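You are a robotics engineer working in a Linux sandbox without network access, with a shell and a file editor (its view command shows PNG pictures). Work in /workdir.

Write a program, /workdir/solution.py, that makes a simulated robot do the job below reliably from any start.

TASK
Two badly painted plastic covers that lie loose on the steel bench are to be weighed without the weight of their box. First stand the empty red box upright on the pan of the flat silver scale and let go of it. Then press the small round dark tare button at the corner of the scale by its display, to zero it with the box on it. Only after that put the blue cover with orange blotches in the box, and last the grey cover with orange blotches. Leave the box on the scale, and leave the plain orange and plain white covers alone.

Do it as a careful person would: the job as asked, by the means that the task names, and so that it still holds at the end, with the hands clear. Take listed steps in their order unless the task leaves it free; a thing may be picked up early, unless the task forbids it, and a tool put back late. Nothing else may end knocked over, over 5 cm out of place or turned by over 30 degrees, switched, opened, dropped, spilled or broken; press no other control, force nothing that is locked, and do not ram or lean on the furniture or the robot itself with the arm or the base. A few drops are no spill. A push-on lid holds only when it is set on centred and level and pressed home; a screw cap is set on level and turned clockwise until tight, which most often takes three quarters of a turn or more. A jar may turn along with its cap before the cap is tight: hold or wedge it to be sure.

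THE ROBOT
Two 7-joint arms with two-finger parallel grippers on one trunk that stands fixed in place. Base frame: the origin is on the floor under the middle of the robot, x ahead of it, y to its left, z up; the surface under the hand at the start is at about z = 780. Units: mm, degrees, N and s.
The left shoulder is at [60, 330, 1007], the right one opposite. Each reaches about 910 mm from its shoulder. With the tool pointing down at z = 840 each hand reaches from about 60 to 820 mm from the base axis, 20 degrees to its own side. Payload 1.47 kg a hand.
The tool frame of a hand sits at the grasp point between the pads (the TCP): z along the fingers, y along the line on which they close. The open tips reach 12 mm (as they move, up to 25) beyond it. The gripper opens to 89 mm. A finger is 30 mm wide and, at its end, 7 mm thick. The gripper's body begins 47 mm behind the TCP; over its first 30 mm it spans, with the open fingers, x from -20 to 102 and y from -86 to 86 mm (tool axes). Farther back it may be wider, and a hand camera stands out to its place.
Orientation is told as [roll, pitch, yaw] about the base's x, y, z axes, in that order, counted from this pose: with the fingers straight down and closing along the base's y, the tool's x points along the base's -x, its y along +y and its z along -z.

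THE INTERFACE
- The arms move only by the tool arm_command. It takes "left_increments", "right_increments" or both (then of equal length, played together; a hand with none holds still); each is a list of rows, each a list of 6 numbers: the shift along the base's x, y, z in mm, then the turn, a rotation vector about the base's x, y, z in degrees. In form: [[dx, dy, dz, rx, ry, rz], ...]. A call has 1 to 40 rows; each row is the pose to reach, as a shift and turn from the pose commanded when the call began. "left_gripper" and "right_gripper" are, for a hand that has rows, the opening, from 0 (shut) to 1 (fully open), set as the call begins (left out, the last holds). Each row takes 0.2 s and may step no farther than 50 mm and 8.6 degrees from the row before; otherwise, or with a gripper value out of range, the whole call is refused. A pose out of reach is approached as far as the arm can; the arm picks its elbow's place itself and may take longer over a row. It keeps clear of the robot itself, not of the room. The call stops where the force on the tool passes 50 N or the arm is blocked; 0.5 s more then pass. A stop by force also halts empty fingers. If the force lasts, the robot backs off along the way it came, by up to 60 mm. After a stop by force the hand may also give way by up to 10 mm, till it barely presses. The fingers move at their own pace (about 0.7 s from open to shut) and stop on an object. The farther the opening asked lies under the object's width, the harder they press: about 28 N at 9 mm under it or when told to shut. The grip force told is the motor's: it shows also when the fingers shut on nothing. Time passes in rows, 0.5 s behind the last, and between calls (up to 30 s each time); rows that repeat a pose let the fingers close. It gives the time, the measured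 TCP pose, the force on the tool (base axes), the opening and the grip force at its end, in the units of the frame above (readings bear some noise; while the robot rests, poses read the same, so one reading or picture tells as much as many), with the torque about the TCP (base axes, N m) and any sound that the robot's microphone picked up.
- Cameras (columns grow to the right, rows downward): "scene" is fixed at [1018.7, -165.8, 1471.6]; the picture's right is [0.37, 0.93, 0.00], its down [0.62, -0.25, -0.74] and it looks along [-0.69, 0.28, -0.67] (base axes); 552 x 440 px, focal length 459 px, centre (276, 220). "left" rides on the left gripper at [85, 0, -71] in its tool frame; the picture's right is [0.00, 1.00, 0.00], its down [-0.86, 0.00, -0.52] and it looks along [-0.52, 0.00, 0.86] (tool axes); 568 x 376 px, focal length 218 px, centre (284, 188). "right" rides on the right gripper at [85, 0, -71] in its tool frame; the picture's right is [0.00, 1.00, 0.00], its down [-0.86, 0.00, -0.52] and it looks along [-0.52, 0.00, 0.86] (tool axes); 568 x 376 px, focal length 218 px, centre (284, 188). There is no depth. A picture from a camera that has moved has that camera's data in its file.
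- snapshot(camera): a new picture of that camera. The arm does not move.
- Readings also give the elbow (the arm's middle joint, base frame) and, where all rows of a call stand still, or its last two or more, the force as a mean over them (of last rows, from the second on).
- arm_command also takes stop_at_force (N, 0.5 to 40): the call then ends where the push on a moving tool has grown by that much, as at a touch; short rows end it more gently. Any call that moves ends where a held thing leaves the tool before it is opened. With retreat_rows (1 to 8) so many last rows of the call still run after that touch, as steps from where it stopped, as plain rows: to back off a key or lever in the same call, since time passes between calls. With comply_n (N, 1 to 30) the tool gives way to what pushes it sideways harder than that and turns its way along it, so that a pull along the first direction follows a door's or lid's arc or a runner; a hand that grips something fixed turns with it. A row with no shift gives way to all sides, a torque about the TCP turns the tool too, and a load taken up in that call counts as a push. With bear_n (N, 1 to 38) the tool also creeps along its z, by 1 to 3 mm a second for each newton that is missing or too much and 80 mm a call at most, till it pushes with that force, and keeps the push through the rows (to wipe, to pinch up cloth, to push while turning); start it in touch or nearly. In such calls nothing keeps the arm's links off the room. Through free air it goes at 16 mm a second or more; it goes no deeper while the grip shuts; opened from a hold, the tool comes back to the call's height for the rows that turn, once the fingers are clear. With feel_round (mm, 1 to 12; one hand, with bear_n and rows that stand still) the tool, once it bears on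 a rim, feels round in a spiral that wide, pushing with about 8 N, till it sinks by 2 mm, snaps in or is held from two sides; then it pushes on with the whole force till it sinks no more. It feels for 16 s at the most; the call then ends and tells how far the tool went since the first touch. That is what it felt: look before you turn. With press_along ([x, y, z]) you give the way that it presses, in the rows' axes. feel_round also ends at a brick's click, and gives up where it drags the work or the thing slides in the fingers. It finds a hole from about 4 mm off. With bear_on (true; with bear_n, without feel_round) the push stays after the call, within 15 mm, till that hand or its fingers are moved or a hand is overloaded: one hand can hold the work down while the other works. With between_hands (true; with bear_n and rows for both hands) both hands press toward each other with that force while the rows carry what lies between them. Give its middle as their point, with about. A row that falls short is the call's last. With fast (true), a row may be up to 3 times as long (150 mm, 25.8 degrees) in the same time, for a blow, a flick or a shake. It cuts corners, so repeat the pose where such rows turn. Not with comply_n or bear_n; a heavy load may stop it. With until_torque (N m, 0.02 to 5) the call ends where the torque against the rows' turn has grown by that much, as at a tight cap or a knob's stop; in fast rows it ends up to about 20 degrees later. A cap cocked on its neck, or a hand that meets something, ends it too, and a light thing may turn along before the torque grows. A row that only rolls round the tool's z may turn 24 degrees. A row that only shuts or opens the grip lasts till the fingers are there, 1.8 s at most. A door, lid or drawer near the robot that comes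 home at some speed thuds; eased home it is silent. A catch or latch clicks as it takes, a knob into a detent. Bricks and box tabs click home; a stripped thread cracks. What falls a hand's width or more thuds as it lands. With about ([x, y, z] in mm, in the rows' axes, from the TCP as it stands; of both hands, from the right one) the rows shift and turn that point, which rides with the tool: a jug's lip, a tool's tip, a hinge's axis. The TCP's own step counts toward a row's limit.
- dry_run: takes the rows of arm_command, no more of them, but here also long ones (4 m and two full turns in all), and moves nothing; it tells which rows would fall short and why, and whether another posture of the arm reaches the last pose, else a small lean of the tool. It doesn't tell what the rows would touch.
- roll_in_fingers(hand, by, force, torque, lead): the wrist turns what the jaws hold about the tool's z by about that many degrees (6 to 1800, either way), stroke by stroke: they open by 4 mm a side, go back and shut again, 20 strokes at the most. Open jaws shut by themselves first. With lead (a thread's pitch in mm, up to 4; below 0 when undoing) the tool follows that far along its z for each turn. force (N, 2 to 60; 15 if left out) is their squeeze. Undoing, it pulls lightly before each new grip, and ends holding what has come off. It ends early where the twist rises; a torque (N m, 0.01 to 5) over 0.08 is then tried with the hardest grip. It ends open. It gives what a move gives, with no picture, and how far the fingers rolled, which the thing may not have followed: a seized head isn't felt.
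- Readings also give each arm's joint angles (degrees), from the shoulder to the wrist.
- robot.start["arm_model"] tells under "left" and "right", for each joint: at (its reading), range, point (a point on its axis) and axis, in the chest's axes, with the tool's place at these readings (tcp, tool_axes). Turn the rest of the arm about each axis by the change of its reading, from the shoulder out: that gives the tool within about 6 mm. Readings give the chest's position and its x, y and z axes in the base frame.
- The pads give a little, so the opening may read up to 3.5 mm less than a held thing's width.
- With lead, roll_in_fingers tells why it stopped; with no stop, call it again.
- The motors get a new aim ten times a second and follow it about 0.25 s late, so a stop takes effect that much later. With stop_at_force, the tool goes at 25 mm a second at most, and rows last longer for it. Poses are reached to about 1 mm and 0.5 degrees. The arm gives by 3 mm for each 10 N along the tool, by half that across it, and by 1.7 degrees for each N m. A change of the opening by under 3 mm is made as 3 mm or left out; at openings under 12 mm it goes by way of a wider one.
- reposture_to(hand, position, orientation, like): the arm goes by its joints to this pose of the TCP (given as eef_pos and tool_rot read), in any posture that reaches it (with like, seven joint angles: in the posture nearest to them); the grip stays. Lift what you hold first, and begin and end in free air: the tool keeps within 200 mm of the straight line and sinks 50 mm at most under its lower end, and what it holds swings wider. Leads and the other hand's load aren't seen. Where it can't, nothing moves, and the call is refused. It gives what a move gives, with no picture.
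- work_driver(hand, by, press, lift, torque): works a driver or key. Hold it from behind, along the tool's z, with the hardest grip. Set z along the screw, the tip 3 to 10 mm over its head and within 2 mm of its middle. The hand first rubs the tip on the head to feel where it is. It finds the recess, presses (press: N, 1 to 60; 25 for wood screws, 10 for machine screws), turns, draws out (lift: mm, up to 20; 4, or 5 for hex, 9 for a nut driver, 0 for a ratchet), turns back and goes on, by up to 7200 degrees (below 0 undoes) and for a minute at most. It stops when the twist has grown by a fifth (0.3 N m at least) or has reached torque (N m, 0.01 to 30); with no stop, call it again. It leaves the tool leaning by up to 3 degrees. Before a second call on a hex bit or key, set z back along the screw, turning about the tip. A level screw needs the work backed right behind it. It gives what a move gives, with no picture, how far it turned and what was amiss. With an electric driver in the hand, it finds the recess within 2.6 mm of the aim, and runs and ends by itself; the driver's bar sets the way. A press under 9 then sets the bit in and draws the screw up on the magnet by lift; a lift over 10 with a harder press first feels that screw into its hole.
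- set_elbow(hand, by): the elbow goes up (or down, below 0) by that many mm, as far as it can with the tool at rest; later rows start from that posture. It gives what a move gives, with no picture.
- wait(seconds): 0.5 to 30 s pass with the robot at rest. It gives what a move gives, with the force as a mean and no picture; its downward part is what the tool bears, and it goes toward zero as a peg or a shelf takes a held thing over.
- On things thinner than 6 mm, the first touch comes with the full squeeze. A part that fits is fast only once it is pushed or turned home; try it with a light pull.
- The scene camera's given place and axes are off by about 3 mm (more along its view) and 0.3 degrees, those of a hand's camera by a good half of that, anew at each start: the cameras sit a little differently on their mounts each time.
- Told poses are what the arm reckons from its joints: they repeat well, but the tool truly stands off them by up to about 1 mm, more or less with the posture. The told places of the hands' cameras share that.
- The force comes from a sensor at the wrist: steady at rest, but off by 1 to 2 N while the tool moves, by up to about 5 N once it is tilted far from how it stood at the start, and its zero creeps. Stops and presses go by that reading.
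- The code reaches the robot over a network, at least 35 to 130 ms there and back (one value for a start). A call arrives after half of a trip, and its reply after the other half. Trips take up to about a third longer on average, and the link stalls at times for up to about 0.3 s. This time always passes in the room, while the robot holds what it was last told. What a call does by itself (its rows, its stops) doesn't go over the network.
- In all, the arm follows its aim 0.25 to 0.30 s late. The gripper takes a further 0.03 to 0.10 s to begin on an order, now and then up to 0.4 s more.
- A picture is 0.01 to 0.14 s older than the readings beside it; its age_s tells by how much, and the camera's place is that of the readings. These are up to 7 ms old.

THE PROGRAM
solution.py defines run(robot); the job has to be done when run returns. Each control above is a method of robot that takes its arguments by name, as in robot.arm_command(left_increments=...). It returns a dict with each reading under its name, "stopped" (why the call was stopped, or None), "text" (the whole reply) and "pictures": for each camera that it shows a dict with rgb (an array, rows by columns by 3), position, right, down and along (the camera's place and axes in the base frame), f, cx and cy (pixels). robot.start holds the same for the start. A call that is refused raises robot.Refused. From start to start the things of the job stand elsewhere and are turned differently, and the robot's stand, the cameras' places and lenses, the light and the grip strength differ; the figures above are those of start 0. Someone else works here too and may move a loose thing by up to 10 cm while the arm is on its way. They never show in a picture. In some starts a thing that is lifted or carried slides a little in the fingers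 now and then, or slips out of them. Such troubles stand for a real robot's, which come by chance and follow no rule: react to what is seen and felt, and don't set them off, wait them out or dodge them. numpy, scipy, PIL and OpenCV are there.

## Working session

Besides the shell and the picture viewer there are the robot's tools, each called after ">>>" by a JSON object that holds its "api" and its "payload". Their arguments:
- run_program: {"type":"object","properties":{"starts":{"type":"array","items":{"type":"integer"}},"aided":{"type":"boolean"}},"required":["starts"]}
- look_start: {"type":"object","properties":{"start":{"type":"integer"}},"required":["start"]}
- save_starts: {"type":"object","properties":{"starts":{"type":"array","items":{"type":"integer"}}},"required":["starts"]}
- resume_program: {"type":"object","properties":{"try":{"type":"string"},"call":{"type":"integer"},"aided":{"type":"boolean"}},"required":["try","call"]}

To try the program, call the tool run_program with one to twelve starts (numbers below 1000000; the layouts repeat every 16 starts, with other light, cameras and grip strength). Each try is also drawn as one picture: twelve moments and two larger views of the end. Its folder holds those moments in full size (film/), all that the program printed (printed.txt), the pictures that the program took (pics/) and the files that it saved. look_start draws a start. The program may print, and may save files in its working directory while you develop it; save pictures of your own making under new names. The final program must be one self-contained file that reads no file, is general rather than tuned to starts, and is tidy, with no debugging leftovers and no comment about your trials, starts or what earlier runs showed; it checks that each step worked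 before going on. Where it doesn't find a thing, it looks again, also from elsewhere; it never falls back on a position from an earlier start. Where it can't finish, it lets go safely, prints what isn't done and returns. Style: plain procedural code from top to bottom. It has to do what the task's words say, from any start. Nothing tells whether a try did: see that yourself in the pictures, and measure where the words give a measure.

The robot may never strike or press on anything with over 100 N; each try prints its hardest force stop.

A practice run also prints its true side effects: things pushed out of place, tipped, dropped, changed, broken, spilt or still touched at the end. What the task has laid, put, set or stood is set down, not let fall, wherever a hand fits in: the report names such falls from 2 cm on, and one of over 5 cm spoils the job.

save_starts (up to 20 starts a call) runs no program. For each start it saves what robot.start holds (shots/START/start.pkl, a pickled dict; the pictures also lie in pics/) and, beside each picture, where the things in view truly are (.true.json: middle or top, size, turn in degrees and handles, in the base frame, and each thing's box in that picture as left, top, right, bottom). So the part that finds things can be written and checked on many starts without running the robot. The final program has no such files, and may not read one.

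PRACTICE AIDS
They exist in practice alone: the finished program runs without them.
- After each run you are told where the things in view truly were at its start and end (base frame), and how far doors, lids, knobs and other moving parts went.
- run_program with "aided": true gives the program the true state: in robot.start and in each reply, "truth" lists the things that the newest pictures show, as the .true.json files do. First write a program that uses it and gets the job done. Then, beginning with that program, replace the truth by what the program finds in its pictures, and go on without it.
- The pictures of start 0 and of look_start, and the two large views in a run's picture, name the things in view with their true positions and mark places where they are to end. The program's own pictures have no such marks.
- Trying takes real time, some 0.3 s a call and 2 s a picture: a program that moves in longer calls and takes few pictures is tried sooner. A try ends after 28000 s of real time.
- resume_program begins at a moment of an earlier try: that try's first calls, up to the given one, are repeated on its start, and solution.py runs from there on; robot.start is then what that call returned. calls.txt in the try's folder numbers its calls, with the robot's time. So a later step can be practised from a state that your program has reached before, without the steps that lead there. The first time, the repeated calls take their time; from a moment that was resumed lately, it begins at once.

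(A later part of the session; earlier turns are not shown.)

```bash
cd /workdir; cat > dev/data.py <<'E'
import pickle,json,glob,numpy as np
def starts(rng=range(56)):
    for s in rng:
        d=pickle.load(open(f'/workdir/shots/{s}/start.pkl','rb'))
        T=[]
        for c in ('scene','left','right'):
            for t in json.load(open(f'/workdir/shots/{s}/pics/000_{c}.true.json'))['things']:
                t={k:v for k,v in t.items() if k!='box'}
                if t not in T: T.append(t)
        yield s,d,T
def get(T,n): return [t for t in T if t['name']==n]
E
cat > dev/col.py <<'E'
import sys; sys.path.insert(0,'dev')
from data import *
import cv2
def project(pic,P):
    d=np.asarray(P,float)-pic['position']; z=d@pic['along']
    return np.stack([pic['cx']+pic['f']*(d@pic['right'])/z,pic['cy']+pic['f']*(d@pic['down'])/z],-1)
def norm(pic):
    im=pic['rgb'].astype(np.float32)+4
    mx,mn=im.max(2),im.min(2)
    m=(mn>70)&(mx<235)&(mx<1.35*mn)
    ref=np.median(im[m],0)
    return im/ref,ref
S={k:[] for k in ('grey','blue','orange','box','display','button','bench')}
refs=[]; crops=[]
for s,d,T in starts():
    for c in ('left','right','scene'):
        pic=d['pictures'][c]; im,ref=norm(pic); refs.append(ref)
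        def samp(ctr,yaw,hx,hy,z):
            u,v=np.meshgrid(np.linspace(-hx,hx,12),np.linspace(-hy,hy,6)); a=np.radians(yaw)
            P=np.stack([ctr[0]+u*np.cos(a)-v*np.sin(a),ctr[1]+u*np.sin(a)+v*np.cos(a),0*u+z],-1).reshape(-1,3)
            q=project(pic,P).round().astype(int)
            if (q<0).any() or (q[:,0]>=im.shape[1]).any() or (q[:,1]>=(im.shape[0] if c=='scene' else 222)).any(): return None
            return im[q[:,1],q[:,0]]
        cov=sorted(get(T,'scrapped cover'),key=lambda t:t['centre'][0]); b=get(T,'parts scale tare button')[0]['centre']
        items=[('grey',cov[0]['centre'],cov[0]['yaw'],28,7,800),('blue',cov[1]['centre'],cov[1]['yaw'],28,7,800)]+[('orange',t['centre'],t['yaw'],28,7,800) for t in get(T,'loose bench cover')]+[('box',t['centre'],t['yaw'],75,52,830) for t in get(T,'red reject box')]+[('display',[b[0],b[1]+55],90,24,10,799),('button',b,0,5,5,801),('bench',[b[0]-120,b[1]-50],0,40,40,780)]
        for k,*a in items:
            v=samp(*a)
            if v is not None: S[k].append((s,c,v))
refs=np.array(refs); print('ref',refs.min(0),refs.max(0),np.percentile(refs[:,2]/refs[:,1],[0,50,100]),np.percentile(refs[:,0]/refs[:,1],[0,50,100]))
np.set_printoptions(precision=2,suppress=True,linewidth=200)
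for k,L in S.items():
    print(k,len(L))
    for nm,fn in (('a',lambda v:np.log(v[:,0]/v[:,1])),('b',lambda v:np.log(v[:,2]/v[:,1])),('l',lambda v:np.log(v[:,1]))):
        q=np.array([np.percentile(fn(v),[10,50,90]) for s,c,v in L])
        print('  ',nm,'p10',np.percentile(q[:,0],[0,3,50,97,100]),'p50',np.percentile(q[:,1],[0,3,50,97,100]),'p90',np.percentile(q[:,2],[0,3,50,97,100]))
# scale crops
rows=[]
for s,d,T in starts(range(0,56,2)):
    b=get(T,'parts scale tare button')[0]['centre']
    for c in ('right','left'):
        pic=d['pictures'][c]
        Y,X=np.meshgrid(np.arange(-50,160,1.),np.arange(-40,60,1.))
        q=project(pic,np.stack([b[0]+X,b[1]+Y,0*X+799],-1)).astype(np.float32)
        rows.append(cv2.remap(pic['rgb'],q[...,0]-.5,q[...,1]-.5,cv2.INTER_CUBIC))
cv2.imwrite('view/a.png',np.vstack([np.hstack(rows[i:i+8]) for i in range(0,56,8)])[...,::-1])
E
python3 dev/col.py
```

```text
ref [119. 130. 137.] [175. 192. 211.] [1.02547765 1.08599114 1.1509434 ] [0.87058824 0.92438537 0.98726118]
grey 137
   a p10 [0.01 0.03 0.08 0.12 0.14] p50 [0.12 0.14 0.21 0.25 0.26] p90 [0.21 0.25 0.31 0.34 0.36]
   b p10 [-0.11 -0.11 -0.1  -0.07 -0.05] p50 [-0.08 -0.07 -0.05 -0.02  0.01] p90 [-0.03 -0.02 -0.01  0.02  0.05]
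   l p10 [-0.93 -0.59 -0.07  0.09  0.17] p50 [-0.57 -0.25  0.1   0.19  0.25] p90 [-0.46 -0.    0.16  0.28  0.3 ]
blue 154
   a p10 [-0.51 -0.45 -0.22 -0.02  0.02] p50 [-0.08 -0.04  0.11  0.15  1.46] p90 [0.1  0.16 0.24 0.28 1.61]
   b p10 [-0.05  0.02  0.07  0.16  0.21] p50 [0.08 0.12 0.18 0.28 0.3 ] p90 [0.16 0.21 0.29 0.39 0.42]
   l p10 [-1.73 -0.76 -0.17  0.06  0.18] p50 [-1.5  -0.27  0.05  0.19  0.23] p90 [-0.15 -0.02  0.15  0.28  0.32]
orange 363
   a p10 [0.05 0.21 0.46 0.62 0.72] p50 [0.29 0.39 0.57 0.72 0.87] p90 [0.38 0.47 0.69 0.8  1.78]
   b p10 [-0.29 -0.27 -0.24 -0.2  -0.17] p50 [-0.26 -0.25 -0.21 -0.17 -0.13] p90 [-0.24 -0.22 -0.18 -0.03  0.06]
   l p10 [-1.76 -0.85 -0.32 -0.01  0.06] p50 [-1.06 -0.47 -0.05  0.09  0.16] p90 [-0.48 -0.13  0.08  0.29  0.41]
box 96
   a p10 [0.75 0.87 1.03 1.19 1.26] p50 [0.97 1.07 1.22 1.51 1.59] p90 [1.63 1.68 1.8  1.94 2.08]
   b p10 [-0.07 -0.06 -0.04 -0.02 -0.02] p50 [-0.03 -0.03 -0.01  0.02  0.03] p90 [0.02 0.03 0.07 0.11 0.13]
   l p10 [-2.23 -2.16 -1.86 -1.55 -1.48] p50 [-1.53 -1.41 -1.06 -0.81 -0.59] p90 [-1.03 -0.99 -0.78 -0.49 -0.36]
display 162
   a p10 [-0.5  -0.25 -0.07 -0.04  0.06] p50 [-0.05 -0.04 -0.03 -0.01  0.07] p90 [-0.03 -0.02  0.01  0.06  0.08]
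   b p10 [-0.24 -0.19 -0.14 -0.12 -0.1 ] p50 [-0.14 -0.13 -0.12 -0.1  -0.07] p90 [-0.12 -0.12 -0.09 -0.04 -0.03]
   l p10 [-1.61 -1.11 -0.35 -0.04  0.5 ] p50 [0.09 0.13 0.25 0.37 0.51] p90 [0.12 0.2  0.31 0.48 0.63]
button 162
   a p10 [-0.19 -0.08  0.02  0.05  0.06] p50 [-0.03  0.02  0.05  0.06  0.07] p90 [0.03 0.05 0.06 0.09 0.12]
   b p10 [-0.14 -0.11 -0.07 -0.05 -0.04] p50 [-0.12 -0.06 -0.05 -0.02  0.03] p90 [-0.07 -0.05 -0.01  0.09  0.17]
   l p10 [-2.2  -1.52 -0.9  -0.37  0.03] p50 [-0.92 -0.84 -0.22  0.33  0.51] p90 [-0.09  0.04  0.35  0.56  0.63]
bench 141
   a p10 [-0.06 -0.04 -0.02 -0.01  0.  ] p50 [-0.06 -0.02 -0.01  0.    0.01] p90 [-0.05 -0.01  0.    0.01  0.02]
   b p10 [-0.02 -0.01 -0.    0.01  0.05] p50 [-0.   -0.    0.01  0.02  0.06] p90 [0.   0.   0.01 0.03 0.06]
   l p10 [-0.16 -0.14 -0.02  0.08  0.24] p50 [-0.12 -0.1   0.01  0.11  0.27] p90 [-0.08 -0.06  0.05  0.17  0.3 ]
```

View /workdir/view/a.png

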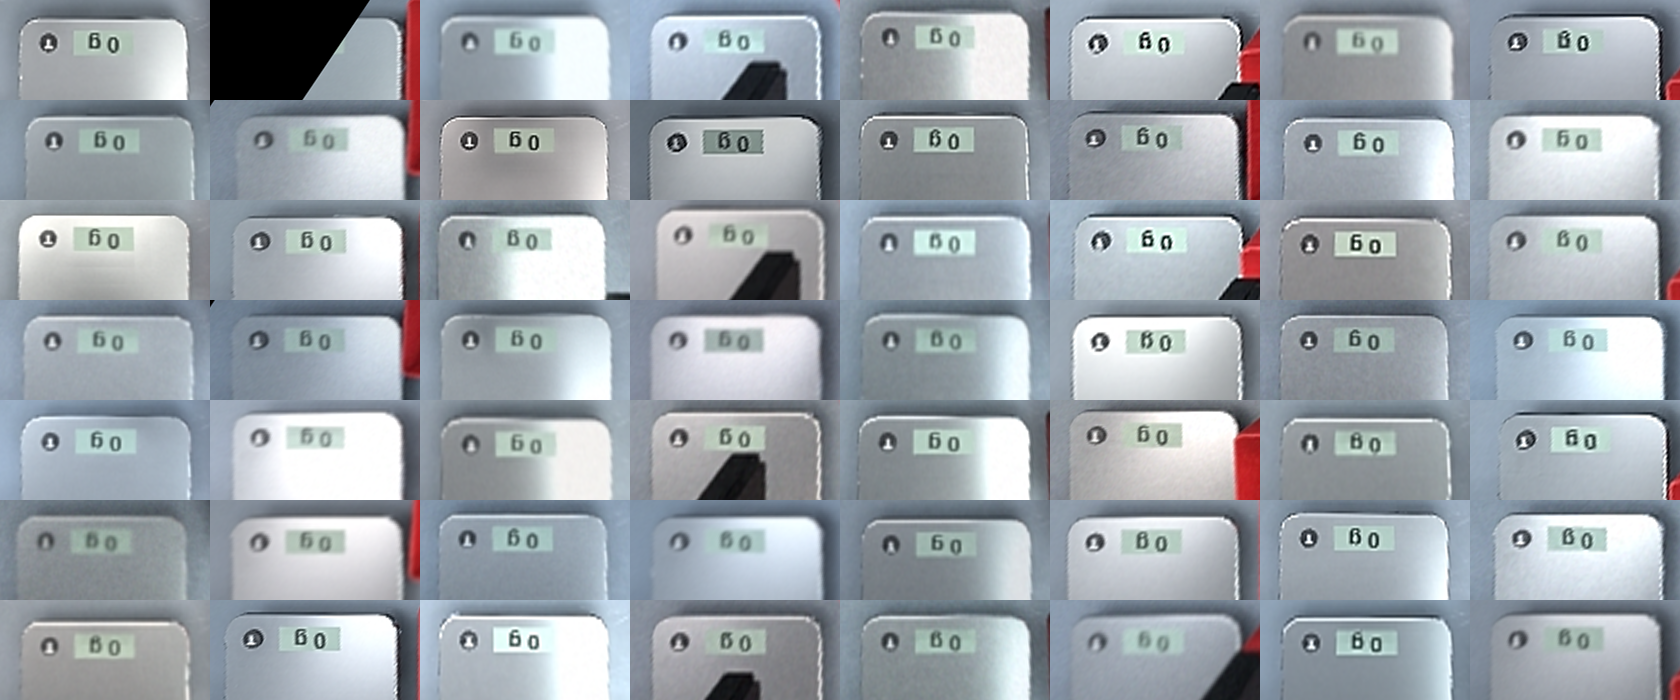

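```bash
cd /workdir; cat > dev/vision.py <<'E'
"""Weigh two badly painted covers in the red box: box on the scale, tare, blue cover, grey cover.

Units are mm and degrees in the base frame. A thing's pose is the array [x, y, z, yaw]: the middle
of its foot and the heading of its long side. The scale's pose is that of the middle of its pan,
heading away from the display.
"""
import cv2
import numpy as np
from scipy import ndimage
from scipy.spatial.transform import Rotation

BENCH_Z = 780.0
PAN_Z = BENCH_Z + 18.0
BOX_LENGTH, BOX_WIDTH, BOX_HEIGHT, BOX_WALL, BOX_FLOOR = 170.0, 125.0, 55.0, 3.0, 4.0
COVER_LENGTH, COVER_WIDTH, COVER_HEIGHT = 72.0, 25.0, 31.0

# Places on the scale, from the middle of its pan.
SCALE_MIDDLE, SCALE_HALF = np.array([-18.0, 0.0]), np.array([110.0, 85.0])
BUTTON = np.array([-104.0, -55.0, 3.0])
DISPLAY, DISPLAY_HALF = np.array([-104.0, 0.0, 0.5]), np.array([12.0, 30.0])

# Corner points whose hull is a thing's outline.
BOX_SHAPE = np.array([[sx * (BOX_LENGTH / 2 - a), sy * (BOX_WIDTH / 2 - b), z]
                      for sx in (-1, 1) for sy in (-1, 1) for a, b in ((0, 5), (5, 0))
                      for z in (0, BOX_HEIGHT)])
COVER_SHAPE = np.array([[sx * COVER_LENGTH / 2, sy * y, z] for sx in (-1, 1) for sy in (-1, 1)
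                        for y, z in ((12.5, 0), (12.5, 19), (9, 27), (3, COVER_HEIGHT))])

bench_grey = {}   # camera -> colour of the bare bench in its pictures


# ---------------------------------------------------------------- geometry

def wrap(angle, period=360.0):
    return (angle + period / 2) % period - period / 2


def heading(vector):
    return np.degrees(np.arctan2(vector[1], vector[0]))


def turned(points, angle):
    """Points (2 or 3 numbers each) turned about z."""
    points = np.array(points, float)
    c, s = np.cos(np.radians(angle)), np.sin(np.radians(angle))
    points[..., :2] = points[..., :2] @ np.array([[c, s], [-s, c]])
    return points


def to_base(pose, points):
    points = turned(points, pose[3])
    return points + pose[:points.shape[-1]]


def to_local(pose, points):
    points = np.asarray(points, float)
    return turned(points - pose[:points.shape[-1]], -pose[3])


def grid(xs, ys, z=0.0):
    x, y = np.meshgrid(xs, ys, indexing="ij")
    return np.stack([x, y, np.full(x.shape, z)], axis=-1)


def ring(radius, count=16):
    angles = np.linspace(0, 2 * np.pi, count, endpoint=False)
    return radius * np.stack([np.cos(angles), np.sin(angles), np.zeros(count)], axis=-1)


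def outside_by(points, half):
    """How far points lie outside a rectangle about the origin; negative inside."""
    excess = np.abs(np.asarray(points)[..., :2]) - half
    return np.linalg.norm(np.maximum(excess, 0), axis=-1) + np.minimum(excess.max(axis=-1), 0)


def climb(score, pose, step):
    """The pose nearby with the best score, and that score: a pattern search in x, y and yaw."""
    moves = np.array([[1, 0, 0, 0], [0, 1, 0, 0], [0.7, 0.7, 0, 0], [0.7, -0.7, 0, 0], [0, 0, 0, 1]])
    best = score(pose)
    while step > 0.3:
        improved = False
        for move in np.vstack([moves, -moves]):
            value = score(pose + step * move)
            if value > best:
                pose, best, improved = pose + step * move, value, True
        if not improved:
            step /= 2
    return pose, best


# ---------------------------------------------------------------- pictures

def project(view, points):
    """Array indices (column, row) at which points of the base frame show."""
    offset = np.asarray(points, float) - view["position"]
    scale = view["f"] / np.maximum(offset @ view["along"], 1.0)
    return np.stack([view["cx"] - 0.5 + scale * (offset @ view["right"]),
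                     view["cy"] - 0.5 + scale * (offset @ view["down"])], axis=-1)


def back_project(view, mask, z):
    """Where the rays through a mask's pixels meet the level z."""
    rows, columns = np.nonzero(mask)
    rays = (view["along"] + np.outer((columns + 0.5 - view["cx"]) / view["f"], view["right"])
            + np.outer((rows + 0.5 - view["cy"]) / view["f"], view["down"]))
    return (view["position"] + rays * ((z - view["position"][2]) / np.minimum(rays[:, 2:], -1e-3)))[:, :2]


def sample(view, name, points):
    """One of a view's maps at points of the base frame; 0 beyond the picture."""
    pixels = project(view, points)
    return ndimage.map_coordinates(view[name], [pixels[..., 1], pixels[..., 0]], np.float32, order=1)


def grow(mask, pixels):
    return cv2.dilate(mask.astype(np.uint8), np.ones((2 * pixels + 1,) * 2, np.uint8)) > 0


def make_view(camera, picture):
    """A picture with its colour maps, all taken against the grey of the bench."""
    rgb = cv2.GaussianBlur(picture["rgb"].astype(np.float32), (0, 0), 0.6) + 4
    if camera not in bench_grey:
        high, low = rgb.max(axis=2), rgb.min(axis=2)
        bench_grey[camera] = np.median(rgb[(low > 70) & (high < 235) & (high < 1.35 * low)], axis=0)
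    r, g, b = np.moveaxis(np.log(rgb / bench_grey[camera]), 2, 0)
    redness, blueness = r - g, b - g
    magenta = redness + blueness
    red = (redness > 0.5) & (redness + 2 * blueness > 0.5)
    clear = red | (np.maximum(r, np.maximum(g, b)) > -0.8)
    if camera != "scene":
        clear[int(0.9 * len(clear)):] = False       # the gripper's own body
    orange = clear & ~red & (redness > 0.36) & (blueness < -0.15) & (magenta > 0.1)
    yellow = clear & (blueness < -0.4) & ~orange
    free = clear & ~grow(red | orange | yellow, 1)
    blue = free & (blueness > 0.09) & (blueness < 0.6)
    pink = free & (magenta > 0.07) & (redness > 0.07)
    plain = clear & (np.abs(redness) < 0.07) & (np.abs(blueness) < 0.09) & (np.abs(g) < 0.45)
    return dict(picture, camera=camera, light=g, magenta=magenta, redness=redness, blueness=blueness,
                clear=clear, red=red, orange=orange, yellow=yellow, blue=blue, pink=pink, plain=plain)


def silhouette(view, shape, pose):
    """The window of the picture round a shape at a pose, its mask there, and its whole area."""
    hull = cv2.convexHull(project(view, to_base(pose, shape)).astype(np.float32))[:, 0]
    size = np.array(view["clear"].shape[::-1])
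    low = np.clip(hull.min(axis=0) - 8, 0, size - 1).astype(int)
    high = np.clip(hull.max(axis=0) + 9, low + 1, size).astype(int)
    mask = np.zeros((high - low)[::-1], np.uint8)
    cv2.fillConvexPoly(mask, np.round(np.clip(hull - low, -4000, 4000) * 16).astype(np.int32), 1, shift=4)
    return np.s_[low[1]:high[1], low[0]:high[0]], mask > 0, max(cv2.contourArea(hull), 1.0)


def fit_shape(view, shape, evidence, middle, z):
    """The pose at which a shape's outline holds the most evidence."""
    def score(pose):
        window, mask, _ = silhouette(view, shape, pose)
        return evidence[window][mask].sum()

    starts = sorted((np.array([*middle, z, yaw]) for yaw in range(0, 180, 15)), key=score)
    return max((climb(score, pose, 8.0) for pose in starts[-3:]), key=lambda fit: fit[1])[0]


def blobs(view, mask, z, least, most):
    """The mask's connected parts of fitting size on the level z (mm across), with their middles."""
    count, labels, stats, _ = cv2.connectedComponentsWithStats(mask.astype(np.uint8))
    for label in range(1, count):
        if stats[label, cv2.CC_STAT_AREA] >= 25:
            points = back_project(view, labels == label, z)
            middle, size, _ = cv2.minAreaRect(points.astype(np.float32))
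            if least < max(size) < most and 100 < middle[0] < 900 and abs(middle[1]) < 750:
                yield labels == label, np.array(middle)


def see_box(view, z):
    """The red box standing on the level z, as (pose, merit), or None."""
    found = []
    for blob, middle in blobs(view, grow(view["red"], 2), z + BOX_HEIGHT / 2, 110, 380):
        filled = np.zeros(blob.shape, np.uint8)
        cv2.fillConvexPoly(filled, cv2.convexHull(cv2.findNonZero((blob & view["red"]).astype(np.uint8))), 1)
        evidence = np.where(filled, 1.0, -1.0 * view["clear"])
        pose = fit_shape(view, BOX_SHAPE, evidence, middle, z)
        window, mask, area = silhouette(view, BOX_SHAPE, pose)
        inside = np.count_nonzero(filled[window][mask])
        overlap = inside / (np.count_nonzero(filled) + np.count_nonzero(evidence[window][mask] < 0))
        if overlap > 0.75 and inside > 0.4 * area:
            found.append((pose, overlap * min(1.0, inside / area)))
    return max(found, key=lambda hit: hit[1], default=None)


def see_cover(view, colour, level):
    """The blotchy cover of that colour, as (pose, merit), or None; level(xy) is the height of its foot."""
    bluish = view["blueness"] > 0.05
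    paint = view["blue"] | (view["pink"] & bluish) if colour == "blue" else view["pink"] & ~bluish
    other = view["red"] | view["orange"] | view["yellow"] | (view["blue"] & ~paint)
    evidence = np.where(paint, 1.0, np.where(other, -1.0, -0.4 * view["clear"]))
    solid = cv2.morphologyEx(paint.astype(np.uint8), cv2.MORPH_OPEN, np.ones((3, 3), np.uint8))
    found = []
    for _, middle in blobs(view, grow(solid, 3), BENCH_Z + COVER_HEIGHT / 2, 35, 170):
        pose = fit_shape(view, COVER_SHAPE, evidence, middle, BENCH_Z)
        if level(pose[:2]) != BENCH_Z:
            pose = fit_shape(view, COVER_SHAPE, evidence, pose[:2], level(pose[:2]))
        window, mask, area = silhouette(view, COVER_SHAPE, pose)
        if np.count_nonzero(mask & view["clear"][window]) < 0.6 * area:
            continue
        fill = np.count_nonzero(paint[window][mask]) / area
        spill = paint[window][grow(mask, 7) & ~grow(mask, 3)].mean()
        blotches = view["pink"][window][mask].mean()
        if fill > 0.35 and spill < 0.25 and blotches > 0.15 and view["orange"][window][mask].mean() < 0.15:
            found.append((pose, fill - spill))
    return max(found, key=lambda hit: hit[1], default=None)


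def scale_marks(view, pose):
    """How much darker than its surroundings the button is at this pose, and how much greener the display."""
    disc = sample(view, "light", to_base(pose, BUTTON + np.vstack([ring(6.0), ring(8.0)])))
    around = sample(view, "light", to_base(pose, BUTTON + np.vstack([ring(11.5), ring(14.0)])))
    patch = grid(np.linspace(-17, 17, 18), np.linspace(-35, 35, 36))
    within = outside_by(patch, DISPLAY_HALF) < 0
    tint = np.clip(sample(view, "magenta", to_base(pose, DISPLAY + patch)), -0.2, 0.05)
    return around.mean() - around.std() / 2 - disc.mean(), tint[~within].mean() - tint[within].mean()


def see_scale(view):
    """The scale, known by its dark round button beside the green display, as (pose, merit), or None."""
    def score(pose):
        dark, green = scale_marks(view, pose)
        return np.clip(dark, 0, 1.5) * max(green, 0)

    def about_button(pose):
        return np.array([*(pose[:2] - turned(BUTTON[:2], pose[3])), *pose[2:]])

    places = grid(np.arange(200, 850, 2.0), np.arange(-600, 600, 2.0), PAN_Z + BUTTON[2])
    light = sample(view, "light", places)
    spots = ndimage.gaussian_filter(light, 7) - ndimage.gaussian_filter(light, 2.5)
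    green = ndimage.gaussian_filter(np.clip(sample(view, "magenta", places), -0.2, 0.05), 5)
    peaks = ((spots == ndimage.maximum_filter(spots, 9)) & (spots > 0.08)
             & (ndimage.minimum_filter(green, 55) < -0.05))
    starts = [np.array([x, y, PAN_Z, yaw]) for x, y, _ in places[peaks] for yaw in range(-180, 180, 15)
              if scale_marks(view, about_button(np.array([x, y, PAN_Z, 0])))[0] > 0.1]
    starts.sort(key=lambda pose: score(about_button(pose)))
    found = []
    for start in starts[-3:]:
        pose = about_button(climb(lambda pose: score(about_button(pose)), start, 4.0)[0])
        dark, green = scale_marks(view, pose)
        if dark > 0.2 and green > 0.05:
            found.append((pose, dark * green))
    return max(found, key=lambda hit: hit[1], default=None)
E
cat > dev/tv.py <<'E'
import sys,time; sys.path.insert(0,'dev')
from data import *
import vision as V
np.set_printoptions(precision=1,suppress=True,linewidth=200)
R={}; tm={}
def err(hit,c,yaw,per):
    if hit is None: return None
    p=hit[0]; return [np.hypot(p[0]-c[0],p[1]-c[1]),abs(V.wrap(p[3]-yaw,per)),hit[1]]
for s,d,T in starts(range(int(sys.argv[1]),int(sys.argv[2]))):
    V.bench_grey.clear()
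    cov=sorted(get(T,'scrapped cover'),key=lambda t:t['centre'][0]); bx=get(T,'red reject box')[0]; pan=get(T,'parts scale pan')[0]['top']
    for c in ('scene','left','right'):
        v=V.make_view(c,d['pictures'][c])
        for k,fn,ctr,yaw,per in (('box',lambda:V.see_box(v,780),bx['centre'],bx['yaw'],180),('grey',lambda:V.see_cover(v,'grey',lambda p:780),cov[0]['centre'],cov[0]['yaw'],180),('blue',lambda:V.see_cover(v,'blue',lambda p:780),cov[1]['centre'],cov[1]['yaw'],180),('scale',lambda:V.see_scale(v),pan,0,360)):
            t=time.time(); h=fn(); tm.setdefault(k,[]).append(time.time()-t)
            e=err(h,ctr,yaw,per); R.setdefault((k,c),[]).append((s,e))
            if e and (e[0]>18 or e[1]>14): print('BAD',s,c,k,h[0],round(h[1],3),ctr,yaw)
for (k,c),L in sorted(R.items()):
    E=np.array([e for s,e in L if e])
    print(k,c,'miss',[s for s,e in L if not e],'pos',np.percentile(E[:,0],[50,90,100]),'yaw',np.percentile(E[:,1],[50,90,100]),'merit',[round(float(x),3) for x in np.percentile(E[:,2],[0,10,50])])
print({k:(round(np.mean(v),2),round(np.max(v),2)) for k,v in tm.items()})
E
python3 dev/tv.py 0 56
```

```text
BAD 0 scene grey [220.5 254.1 780.  150. ] 0.714 [243.0, 245.0, 795.0] 149.0
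BAD 0 left scale [ 879.2 -188.9  798.    47. ] 0.055 [578.0, -90.0, 798.0] 0
BAD 0 right scale [685.7 308.  798.  137. ] 0.051 [578.0, -90.0, 798.0] 0
BAD 2 left blue [680.2 147.6 780.  119. ] 0.603 [666.0, 147.0, 795.0] 90.0
BAD 2 right scale [371.5 -35.  798.    2.5] 0.029 [678.0, -90.0, 798.0] 0
BAD 4 scene blue [534.8 150.2 780.  147. ] 0.809 [547.0, 135.0, 795.0] 145.0
BAD 4 right scale [ 725.2   -1.2  798.  -102. ] 0.024 [678.0, -190.0, 798.0] 0
BAD 5 scene scale [ 785.9 -289.2  798.     2.5] 0.045 [628.0, -140.0, 798.0] 0
BAD 5 right grey [801.8 395.6 780.   90. ] 0.438 [281.0, 109.0, 795.0] -50.0
BAD 6 scene scale [ 625.3  108.1  798.  -186. ] 0.051 [678.0, -140.0, 798.0] 0
BAD 6 left scale [375.6 501.6 798.   -4. ] 0.034 [678.0, -140.0, 798.0] 0
BAD 6 right scale [162.3 200.3 798.  171.5] 0.026 [678.0, -140.0, 798.0] 0
BAD 7 scene scale [794.6  37.6 798.  -48.5] 0.033 [678.0, -190.0, 798.0] 0
BAD 7 left scale [ 815.  -331.8  798.     8. ] 0.02 [678.0, -190.0, 798.0] 0
BAD 8 left scale [ 781.  -434.9  798.  -118.5] 0.024 [578.0, -140.0, 798.0] 0
BAD 10 scene scale [838.3  13.8 798.  -12.5] 0.038 [578.0, -190.0, 798.0] 0
BAD 11 left scale [ 738.7 -401.1  798.  -145. ] 0.035 [578.0, -140.0, 798.0] 0
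BAD 12 left scale [ 556.9  110.8  798.  -180.5] 0.02 [628.0, -140.0, 798.0] 0
BAD 13 scene blue [344.8 140.6 780.  140. ] 0.914 [356.0, 126.0, 795.0] -41.0
BAD 16 scene scale [ 723.6 -218.4  798.    10. ] 0.027 [578.0, -90.0, 798.0] 0
BAD 16 left scale [ 738.6 -346.   798.  -144.5] 0.031 [578.0, -90.0, 798.0] 0
BAD 17 scene scale [786.  106.4 798.    3. ] 0.041 [628.0, -140.0, 798.0] 0
BAD 17 left grey [806.8 307.2 780.   91.5] 0.309 [292.0, 24.0, 795.0] 84.0
BAD 17 left scale [755.4  89.7 798.  -31. ] 0.025 [628.0, -140.0, 798.0] 0
BAD 17 right scale [323.3 256.2 798.    3. ] 0.044 [628.0, -140.0, 798.0] 0
BAD 18 left blue [673.5 148.  780.  116.5] 0.676 [666.0, 147.0, 795.0] 90.0
BAD 20 right scale [164.8 284.2 798.  126. ] 0.035 [678.0, -190.0, 798.0] 0
BAD 21 scene scale [779.7  87.1 798.    3. ] 0.044 [628.0, -140.0, 798.0] 0
BAD 21 left scale [ 766.4 -275.5  798.     8. ] 0.028 [628.0, -140.0, 798.0] 0
BAD 22 left scale [ 816.3 -277.6  798.    10.5] 0.023 [678.0, -140.0, 798.0] 0
BAD 22 right scale [ 165.9  241.6  798.  -185. ] 0.034 [678.0, -140.0, 798.0] 0
BAD 23 left scale [ 818.2 -333.3  798.     9.5] 0.019 [678.0, -190.0, 798.0] 0
BAD 24 left scale [ 784.5 -443.4  798.  -118. ] 0.026 [578.0, -140.0, 798.0] 0
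BAD 25 left scale [ 810.7 -352.1  798.  -133.5] 0.019 [628.0, -90.0, 798.0] 0
BAD 26 scene scale [735.7  50.6 798.    6. ] 0.032 [578.0, -190.0, 798.0] 0
BAD 27 left scale [ 731.  -391.9  798.  -144.5] 0.044 [578.0, -140.0, 798.0] 0
BAD 28 right scale [ 115.  -202.4  798.  -179.5] 0.03 [628.0, -140.0, 798.0] 0
BAD 29 scene grey [245.9 107.7 780.   35. ] 0.881 [269.0, 98.0, 795.0] 39.0
BAD 29 scene blue [339.6 135.1 780.  140. ] 0.884 [356.0, 126.0, 795.0] -41.0
BAD 29 scene scale [ 674.4  130.2  798.  -168.5] 0.023 [628.0, -90.0, 798.0] 0
BAD 29 left grey [801.7 382.3 780.   91. ] 0.334 [269.0, 98.0, 795.0] 39.0
BAD 30 left scale [ 740.7 -395.6  798.  -141. ] 0.031 [578.0, -140.0, 798.0] 0
BAD 31 scene scale [ 536.1   36.8  798.  -183.5] 0.04 [578.0, -190.0, 798.0] 0
BAD 31 right scale [687.4 162.2 798.  162. ] 0.022 [578.0, -190.0, 798.0] 0
BAD 32 left scale [ 773.9 -379.3  798.  -117.5] 0.023 [578.0, -90.0, 798.0] 0
BAD 32 right grey [843.6 129.5 780.   90. ] 0.384 [243.0, 245.0, 795.0] 149.0
BAD 33 left scale [324.7 475.7 798.    2. ] 0.049 [628.0, -140.0, 798.0] 0
BAD 34 left blue [681.6 150.1 780.  114.5] 0.645 [666.0, 147.0, 795.0] 90.0
BAD 34 right scale [158.6 223.3 798.  164.5] 0.03 [678.0, -90.0, 798.0] 0
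BAD 35 left scale [ 767.1 -278.   798.     7.5] 0.027 [628.0, -140.0, 798.0] 0
BAD 36 left scale [ 810.7 -329.   798.     8. ] 0.028 [678.0, -190.0, 798.0] 0
BAD 36 right scale [ 380.3 -431.6  798.    -2.5] 0.025 [678.0, -190.0, 798.0] 0
BAD 37 left scale [690.5 -74.8 798.  -97.5] 0.022 [628.0, -140.0, 798.0] 0
BAD 38 left scale [799.5  84.1 798.  -51.5] 0.023 [678.0, -140.0, 798.0] 0
BAD 38 right scale [373.5 326.1 798.    3.5] 0.029 [678.0, -140.0, 798.0] 0
BAD 39 right scale [373.3 -12.  798.    4. ] 0.041 [678.0, -190.0, 798.0] 0
BAD 41 scene scale [806.  179.8 798.   47. ] 0.035 [628.0, -90.0, 798.0] 0
BAD 41 left scale [ 772.  -231.8  798.     9. ] 0.026 [628.0, -90.0, 798.0] 0
BAD 42 scene scale [ 518.1   43.4  798.  -186. ] 0.038 [578.0, -190.0, 798.0] 0
BAD 42 left scale [ 706.8 -104.4  798.   -52.5] 0.018 [578.0, -190.0, 798.0] 0
BAD 43 scene grey [236.9 166.9 780.  129. ] 0.792 [248.0, 151.0, 795.0] 135.0
BAD 43 right grey [621.5  96.5 780.   89. ] 0.401 [248.0, 151.0, 795.0] 135.0
BAD 43 right scale [704.6 257.4 798.  137. ] 0.027 [578.0, -140.0, 798.0] 0
BAD 44 scene grey [509.3 184.9 780.    0. ] 0.841 [258.0, 109.0, 795.0] 68.0
BAD 44 scene scale [ 774.1 -274.5  798.    10. ] 0.031 [628.0, -140.0, 798.0] 0
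BAD 44 left scale [323.  476.4 798.    3. ] 0.063 [628.0, -140.0, 798.0] 0
BAD 45 scene scale [798.2  67.9 798.    2. ] 0.031 [628.0, -90.0, 798.0] 0
BAD 46 left scale [ 549.6  -48.2  798.  -136.5] 0.024 [578.0, -140.0, 798.0] 0
BAD 48 left scale [ 719.3 -240.3  798.     5.5] 0.026 [578.0, -90.0, 798.0] 0
BAD 48 right scale [ 431.3 -653.9  798.  -136.5] 0.016 [578.0, -90.0, 798.0] 0
BAD 50 scene scale [ 621.6  153.1  798.  -182. ] 0.03 [678.0, -90.0, 798.0] 0
BAD 50 left blue [680.4 151.4 780.  118. ] 0.642 [666.0, 147.0, 795.0] 90.0
BAD 50 right scale [165.5 341.9 798.  129. ] 0.024 [678.0, -90.0, 798.0] 0
BAD 51 right scale [775.4 -21.9 798.  -43.5] 0.024 [628.0, -140.0, 798.0] 0
BAD 52 scene blue [535.8 153.5 780.  160.5] 0.69 [547.0, 135.0, 795.0] 145.0
BAD 52 left scale [ 370.1 -175.6  798.     6.5] 0.026 [678.0, -190.0, 798.0] 0
BAD 52 right scale [ 169.7 -432.6  798.  -181. ] 0.038 [678.0, -190.0, 798.0] 0
BAD 53 scene scale [571.5  95.9 798.  170. ] 0.03 [628.0, -140.0, 798.0] 0
BAD 54 right scale [167.1 359.  798.  126. ] 0.032 [678.0, -140.0, 798.0] 0
BAD 55 left scale [ 817.3 -321.8  798.     9. ] 0.023 [678.0, -190.0, 798.0] 0
blue left miss [] pos [ 3.2  5.9 15.9] yaw [ 0.8  1.5 29. ] merit [0.603, 0.823, 0.952]
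blue right miss [2, 5, 26, 34, 37, 43, 50, 53] pos [ 4.4 10.1 17.2] yaw [1.  2.7 7.5] merit [0.462, 0.792, 0.87]
blue scene miss [43] pos [ 5.7 14.8 21.7] yaw [ 1.   1.8 15.5] merit [0.69, 0.816, 0.926]
box left miss [] pos [4.2 6.2 9.4] yaw [0.5 1.  2. ] merit [0.884, 0.908, 0.959]
box right miss [] pos [ 5.1  8.8 11.7] yaw [0.5 1.  5.5] merit [0.867, 0.908, 0.942]
box scene miss [] pos [ 5.4  9.7 17.5] yaw [0.8 2.  4. ] merit [0.863, 0.918, 0.959]
grey left miss [0, 8, 12, 16, 24, 36, 48] pos [  2.    4.5 603.8] yaw [ 0.5  1.5 52. ] merit [0.309, 0.781, 0.894]
grey right miss [3, 10, 16, 26, 29, 31, 37, 53] pos [  5.1   9.  611.6] yaw [ 1.  5. 59.] merit [0.384, 0.594, 0.791]
grey scene miss [] pos [  7.5  15.8 262.5] yaw [ 2.   7.8 68. ] merit [0.714, 0.749, 0.835]
scale left miss [] pos [ 49.3 334.4 709.3] yaw [  2.2 135.  179.5] merit [0.018, 0.022, 0.043]
scale right miss [49] pos [  3.9 597.  714.2] yaw [  1.  152.  179.5] merit [0.016, 0.025, 0.045]
scale scene miss [] pos [  8.1 254.7 330.6] yaw [  1.5 108.5 178. ] merit [0.023, 0.032, 0.08]
{'box': (np.float64(0.03), np.float64(0.08)), 'grey': (np.float64(0.11), np.float64(0.28)), 'blue': (np.float64(0.05), np.float64(0.13)), 'scale': (np.float64(0.73), np.float64(1.26))}
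```

```bash
cd /workdir; cat > dev/res.py <<'E'
import sys,time; sys.path.insert(0,'dev')
from data import *
import vision as V
np.set_printoptions(precision=2,suppress=True,linewidth=200)
A={'scene':[],'hand':[]}
for s,d,T in starts():
    V.bench_grey.clear()
    cov=sorted(get(T,'scrapped cover'),key=lambda t:t['centre'][0]); bx=get(T,'red reject box')[0]; pan=get(T,'parts scale pan')[0]['top']
    for c in ('scene','left','right'):
        v=V.make_view(c,d['pictures'][c])
        but=get(T,'parts scale tare button')[0]['centre']
        def sc(p):
            dk,g=V.scale_marks(v,p); return max(dk,0)*max(g,0)
        sp=V.climb(sc,np.array([*pan,0.]),4.0)[0]
        for k,h,ctr in (('box',V.see_box(v,780),bx['centre']),('grey',V.see_cover(v,'grey',lambda p:780),cov[0]['centre']),('blue',V.see_cover(v,'blue',lambda p:780),cov[1]['centre']),('but',(V.to_base(sp,V.BUTTON),1),[*but[:2],801])):
            if h is None or np.hypot(*(h[0][:2]-ctr[:2]))>28: continue
            q=V.project(v,ctr); e=V.project(v,[*h[0][:2],ctr[2]])-q
            A['scene' if c=='scene' else 'hand'].append((s*2+(c=='left'),'bgul'.index({'box':'b','grey':'g','blue':'l','but':'u'}[k]),(q[0]-v['cx'])/v['f'],(q[1]-v['cy'])/v['f'],*e,v['f']))
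for c,L in A.items():
    L=np.array(L); print(c,len(L))
    for k in range(4): m=L[:,1]==k; print('  ','box grey but blue'.split()[k],L[m,4:6].mean(0),L[m,4:6].std(0))
    x,y=L[:,2],L[:,3]; r2=x*x+y*y; o=np.ones(len(L)); z=0*o
    M=np.vstack([np.c_[o,z,x,x*r2],np.c_[z,o,y,y*r2]]); b=np.r_[L[:,4],L[:,5]]
    sol=np.linalg.lstsq(M,b,rcond=None)[0]; print('  fit du dv f k1',sol,'rms',b.std(),(b-M@sol).std())
    for s in np.unique(L[:,0])[:10]:
        m=L[:,0]==s; print('   ',s,[(int(l[1]),round(l[2],2).item(),round(l[3],2).item(),round(l[4],1).item(),round(l[5],1).item()) for l in L[m]])
E
python3 dev/res.py
```

```text
scene 222
   box [ 0.07 -0.55] [2.36 2.06]
   grey [ 0.14 -1.26] [2.34 2.22]
   but [-0.05  0.66] [2.17 1.94]
   blue [ 0.12 -0.56] [2.34 2.47]
  fit du dv f k1 [-0.07 -0.69  3.1  -2.81] rms 2.309242015716351 2.2629179710931564
    0.0 [(0, 0.07, 0.13, -0.8, -2.7), (1, 0.08, -0.07, -0.6, -6.1), (3, 0.15, -0.02, -1.1, -1.7), (2, -0.22, 0.19, -0.8, -1.2)]
    2.0 [(0, -0.14, 0.16, -2.8, 2.1), (1, 0.09, 0.05, -1.9, 1.8), (3, 0.02, 0.28, -2.7, 2.6), (2, -0.19, -0.02, -2.1, -1.3)]
    4.0 [(0, 0.11, 0.11, 2.0, 1.7), (1, -0.0, -0.02, 2.0, 1.9), (3, 0.17, 0.26, 2.9, 2.5), (2, -0.17, 0.19, 1.0, 3.5)]
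    6.0 [(0, 0.05, 0.2, -0.7, 1.3), (1, 0.15, 0.04, -1.1, 0.2), (3, 0.23, 0.18, -0.3, 1.0), (2, -0.23, 0.19, -0.6, 3.0)]
    8.0 [(0, 0.11, 0.15, 3.8, -2.2), (1, 0.03, -0.07, 2.6, -2.4), (3, 0.21, 0.07, 3.5, -5.7), (2, -0.18, 0.2, 3.4, -0.9)]
    10.0 [(0, 0.01, 0.24, -4.2, -0.4), (1, 0.14, 0.04, -3.5, -0.4), (3, 0.28, 0.16, -4.5, -0.8), (2, -0.24, 0.07, -4.0, 2.4)]
    12.0 [(0, -0.17, 0.19, 1.5, 0.1), (1, 0.17, 0.15, 1.7, 2.3), (3, 0.12, 0.27, 1.1, 1.6), (2, -0.24, -0.01, 2.3, 1.6)]
    14.0 [(0, -0.12, 0.22, 1.6, -0.5), (1, 0.2, 0.17, 2.3, -1.7), (3, 0.19, 0.27, 1.9, -1.8), (2, -0.25, 0.08, 0.5, 0.8)]
    16.0 [(0, 0.03, 0.11, 3.7, 2.2), (1, 0.15, -0.02, 4.6, 0.0), (3, 0.22, 0.15, 4.5, 2.1), (2, -0.22, 0.18, 0.0, 0.0)]
    18.0 [(0, 0.07, 0.09, -0.4, 0.4), (1, 0.2, 0.0, 0.7, -2.4), (3, 0.23, 0.09, -1.4, 1.5), (2, -0.23, 0.16, -0.6, 2.1)]
hand 420
   box [-0.01  1.37] [1.38 0.99]
   grey [0.92 0.22] [2.22 1.72]
   but [ 0.08 -0.16] [1.33 0.89]
   blue [0.62 1.06] [1.71 1.38]
  fit du dv f k1 [0.27 0.83 0.76 0.47] rms 1.5713450448443635 1.4716575658370392
    0.0 [(0, 0.48, -0.04, -0.9, 2.4), (1, 1.09, -0.77, 0.2, -0.8), (3, 1.0, -0.42, -0.1, 1.9), (2, -0.07, -0.12, -0.8, 1.1)]
    1.0 [(0, -0.79, -0.2, -1.3, 2.1), (3, -0.39, -0.76, -0.6, 1.4), (2, -1.55, -0.31, 0.0, 0.0)]
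    2.0 [(0, 0.62, 0.03, 0.1, 0.8), (1, 0.79, -0.74, 1.9, -2.8), (3, 1.1, -0.16, 1.5, -1.0), (2, 0.04, -0.05, -0.6, -1.0)]
    3.0 [(0, -0.22, 0.07, 1.6, 0.9), (1, -0.37, -0.54, 0.6, -0.2), (3, 0.13, -0.09, 1.4, 1.0), (2, -0.74, 0.0, 3.0, -0.7)]
    4.0 [(0, 0.58, 0.04, 0.4, 2.0), (1, 0.48, -0.36, 1.5, 2.5), (2, 0.01, 0.11, -0.2, -0.0)]
    5.0 [(0, -0.14, 0.08, -0.3, 0.8), (1, -0.39, -0.32, -1.8, -0.1), (3, -0.06, 0.27, 0.4, 4.1), (2, -0.67, 0.15, -0.5, -0.0)]
    6.0 [(0, 0.6, -0.1, -1.0, 0.7), (3, 1.06, -0.22, 0.5, 0.2), (2, -0.09, -0.13, -1.0, 0.1)]
    7.0 [(0, -0.27, 0.07, 0.1, 2.2), (1, -0.07, -0.49, -0.3, 0.5), (3, 0.07, -0.02, 0.4, 0.8), (2, -0.8, 0.05, 0.6, 0.4)]
    8.0 [(0, 0.56, 0.19, 1.5, 0.8), (1, 0.99, -0.61, 2.7, 1.5), (3, 0.9, 0.06, 2.2, -1.7), (2, 0.0, 0.12, 0.0, -1.6)]
    9.0 [(0, -0.25, 0.18, -0.4, 2.0), (1, -0.22, -0.54, -0.8, 0.9), (3, 0.02, 0.05, -0.1, 1.5), (2, -0.79, 0.11, 0.1, 0.7)]
```

```bash
cd /workdir; cat > dev/masks.py <<'E'
import sys; sys.path.insert(0,'dev')
from data import *
import vision as V, cv2
def paint(v):
    o=(v['rgb'][...,::-1]*0.45).astype(np.uint8)
    for k,c in (('red',(0,0,200)),('orange',(0,120,255)),('yellow',(0,200,200)),('pink',(255,120,255)),('blue',(255,100,0)),('green',(0,255,0))):
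        if k in v: o[v[k]>0]=c
    o[~v['clear']]=0
    return o
if __name__=='__main__':
    rows=[]
    for a in sys.argv[1:]:
        s,c=a.split(':'); _,d,T=next(starts([int(s)])); V.bench_grey.clear(); v=V.make_view(c,d['pictures'][c])
        im=np.zeros((440,1136,3),np.uint8); h,w=v['red'].shape; im[:h,:w]=v['rgb'][...,::-1]; im[:h,568:568+w]=paint(v); rows.append(im)
    cv2.imwrite('view/a.png',np.vstack(rows))
E
python3 dev/masks.py 44:scene 43:right 29:left
```

```text
(no output)
```

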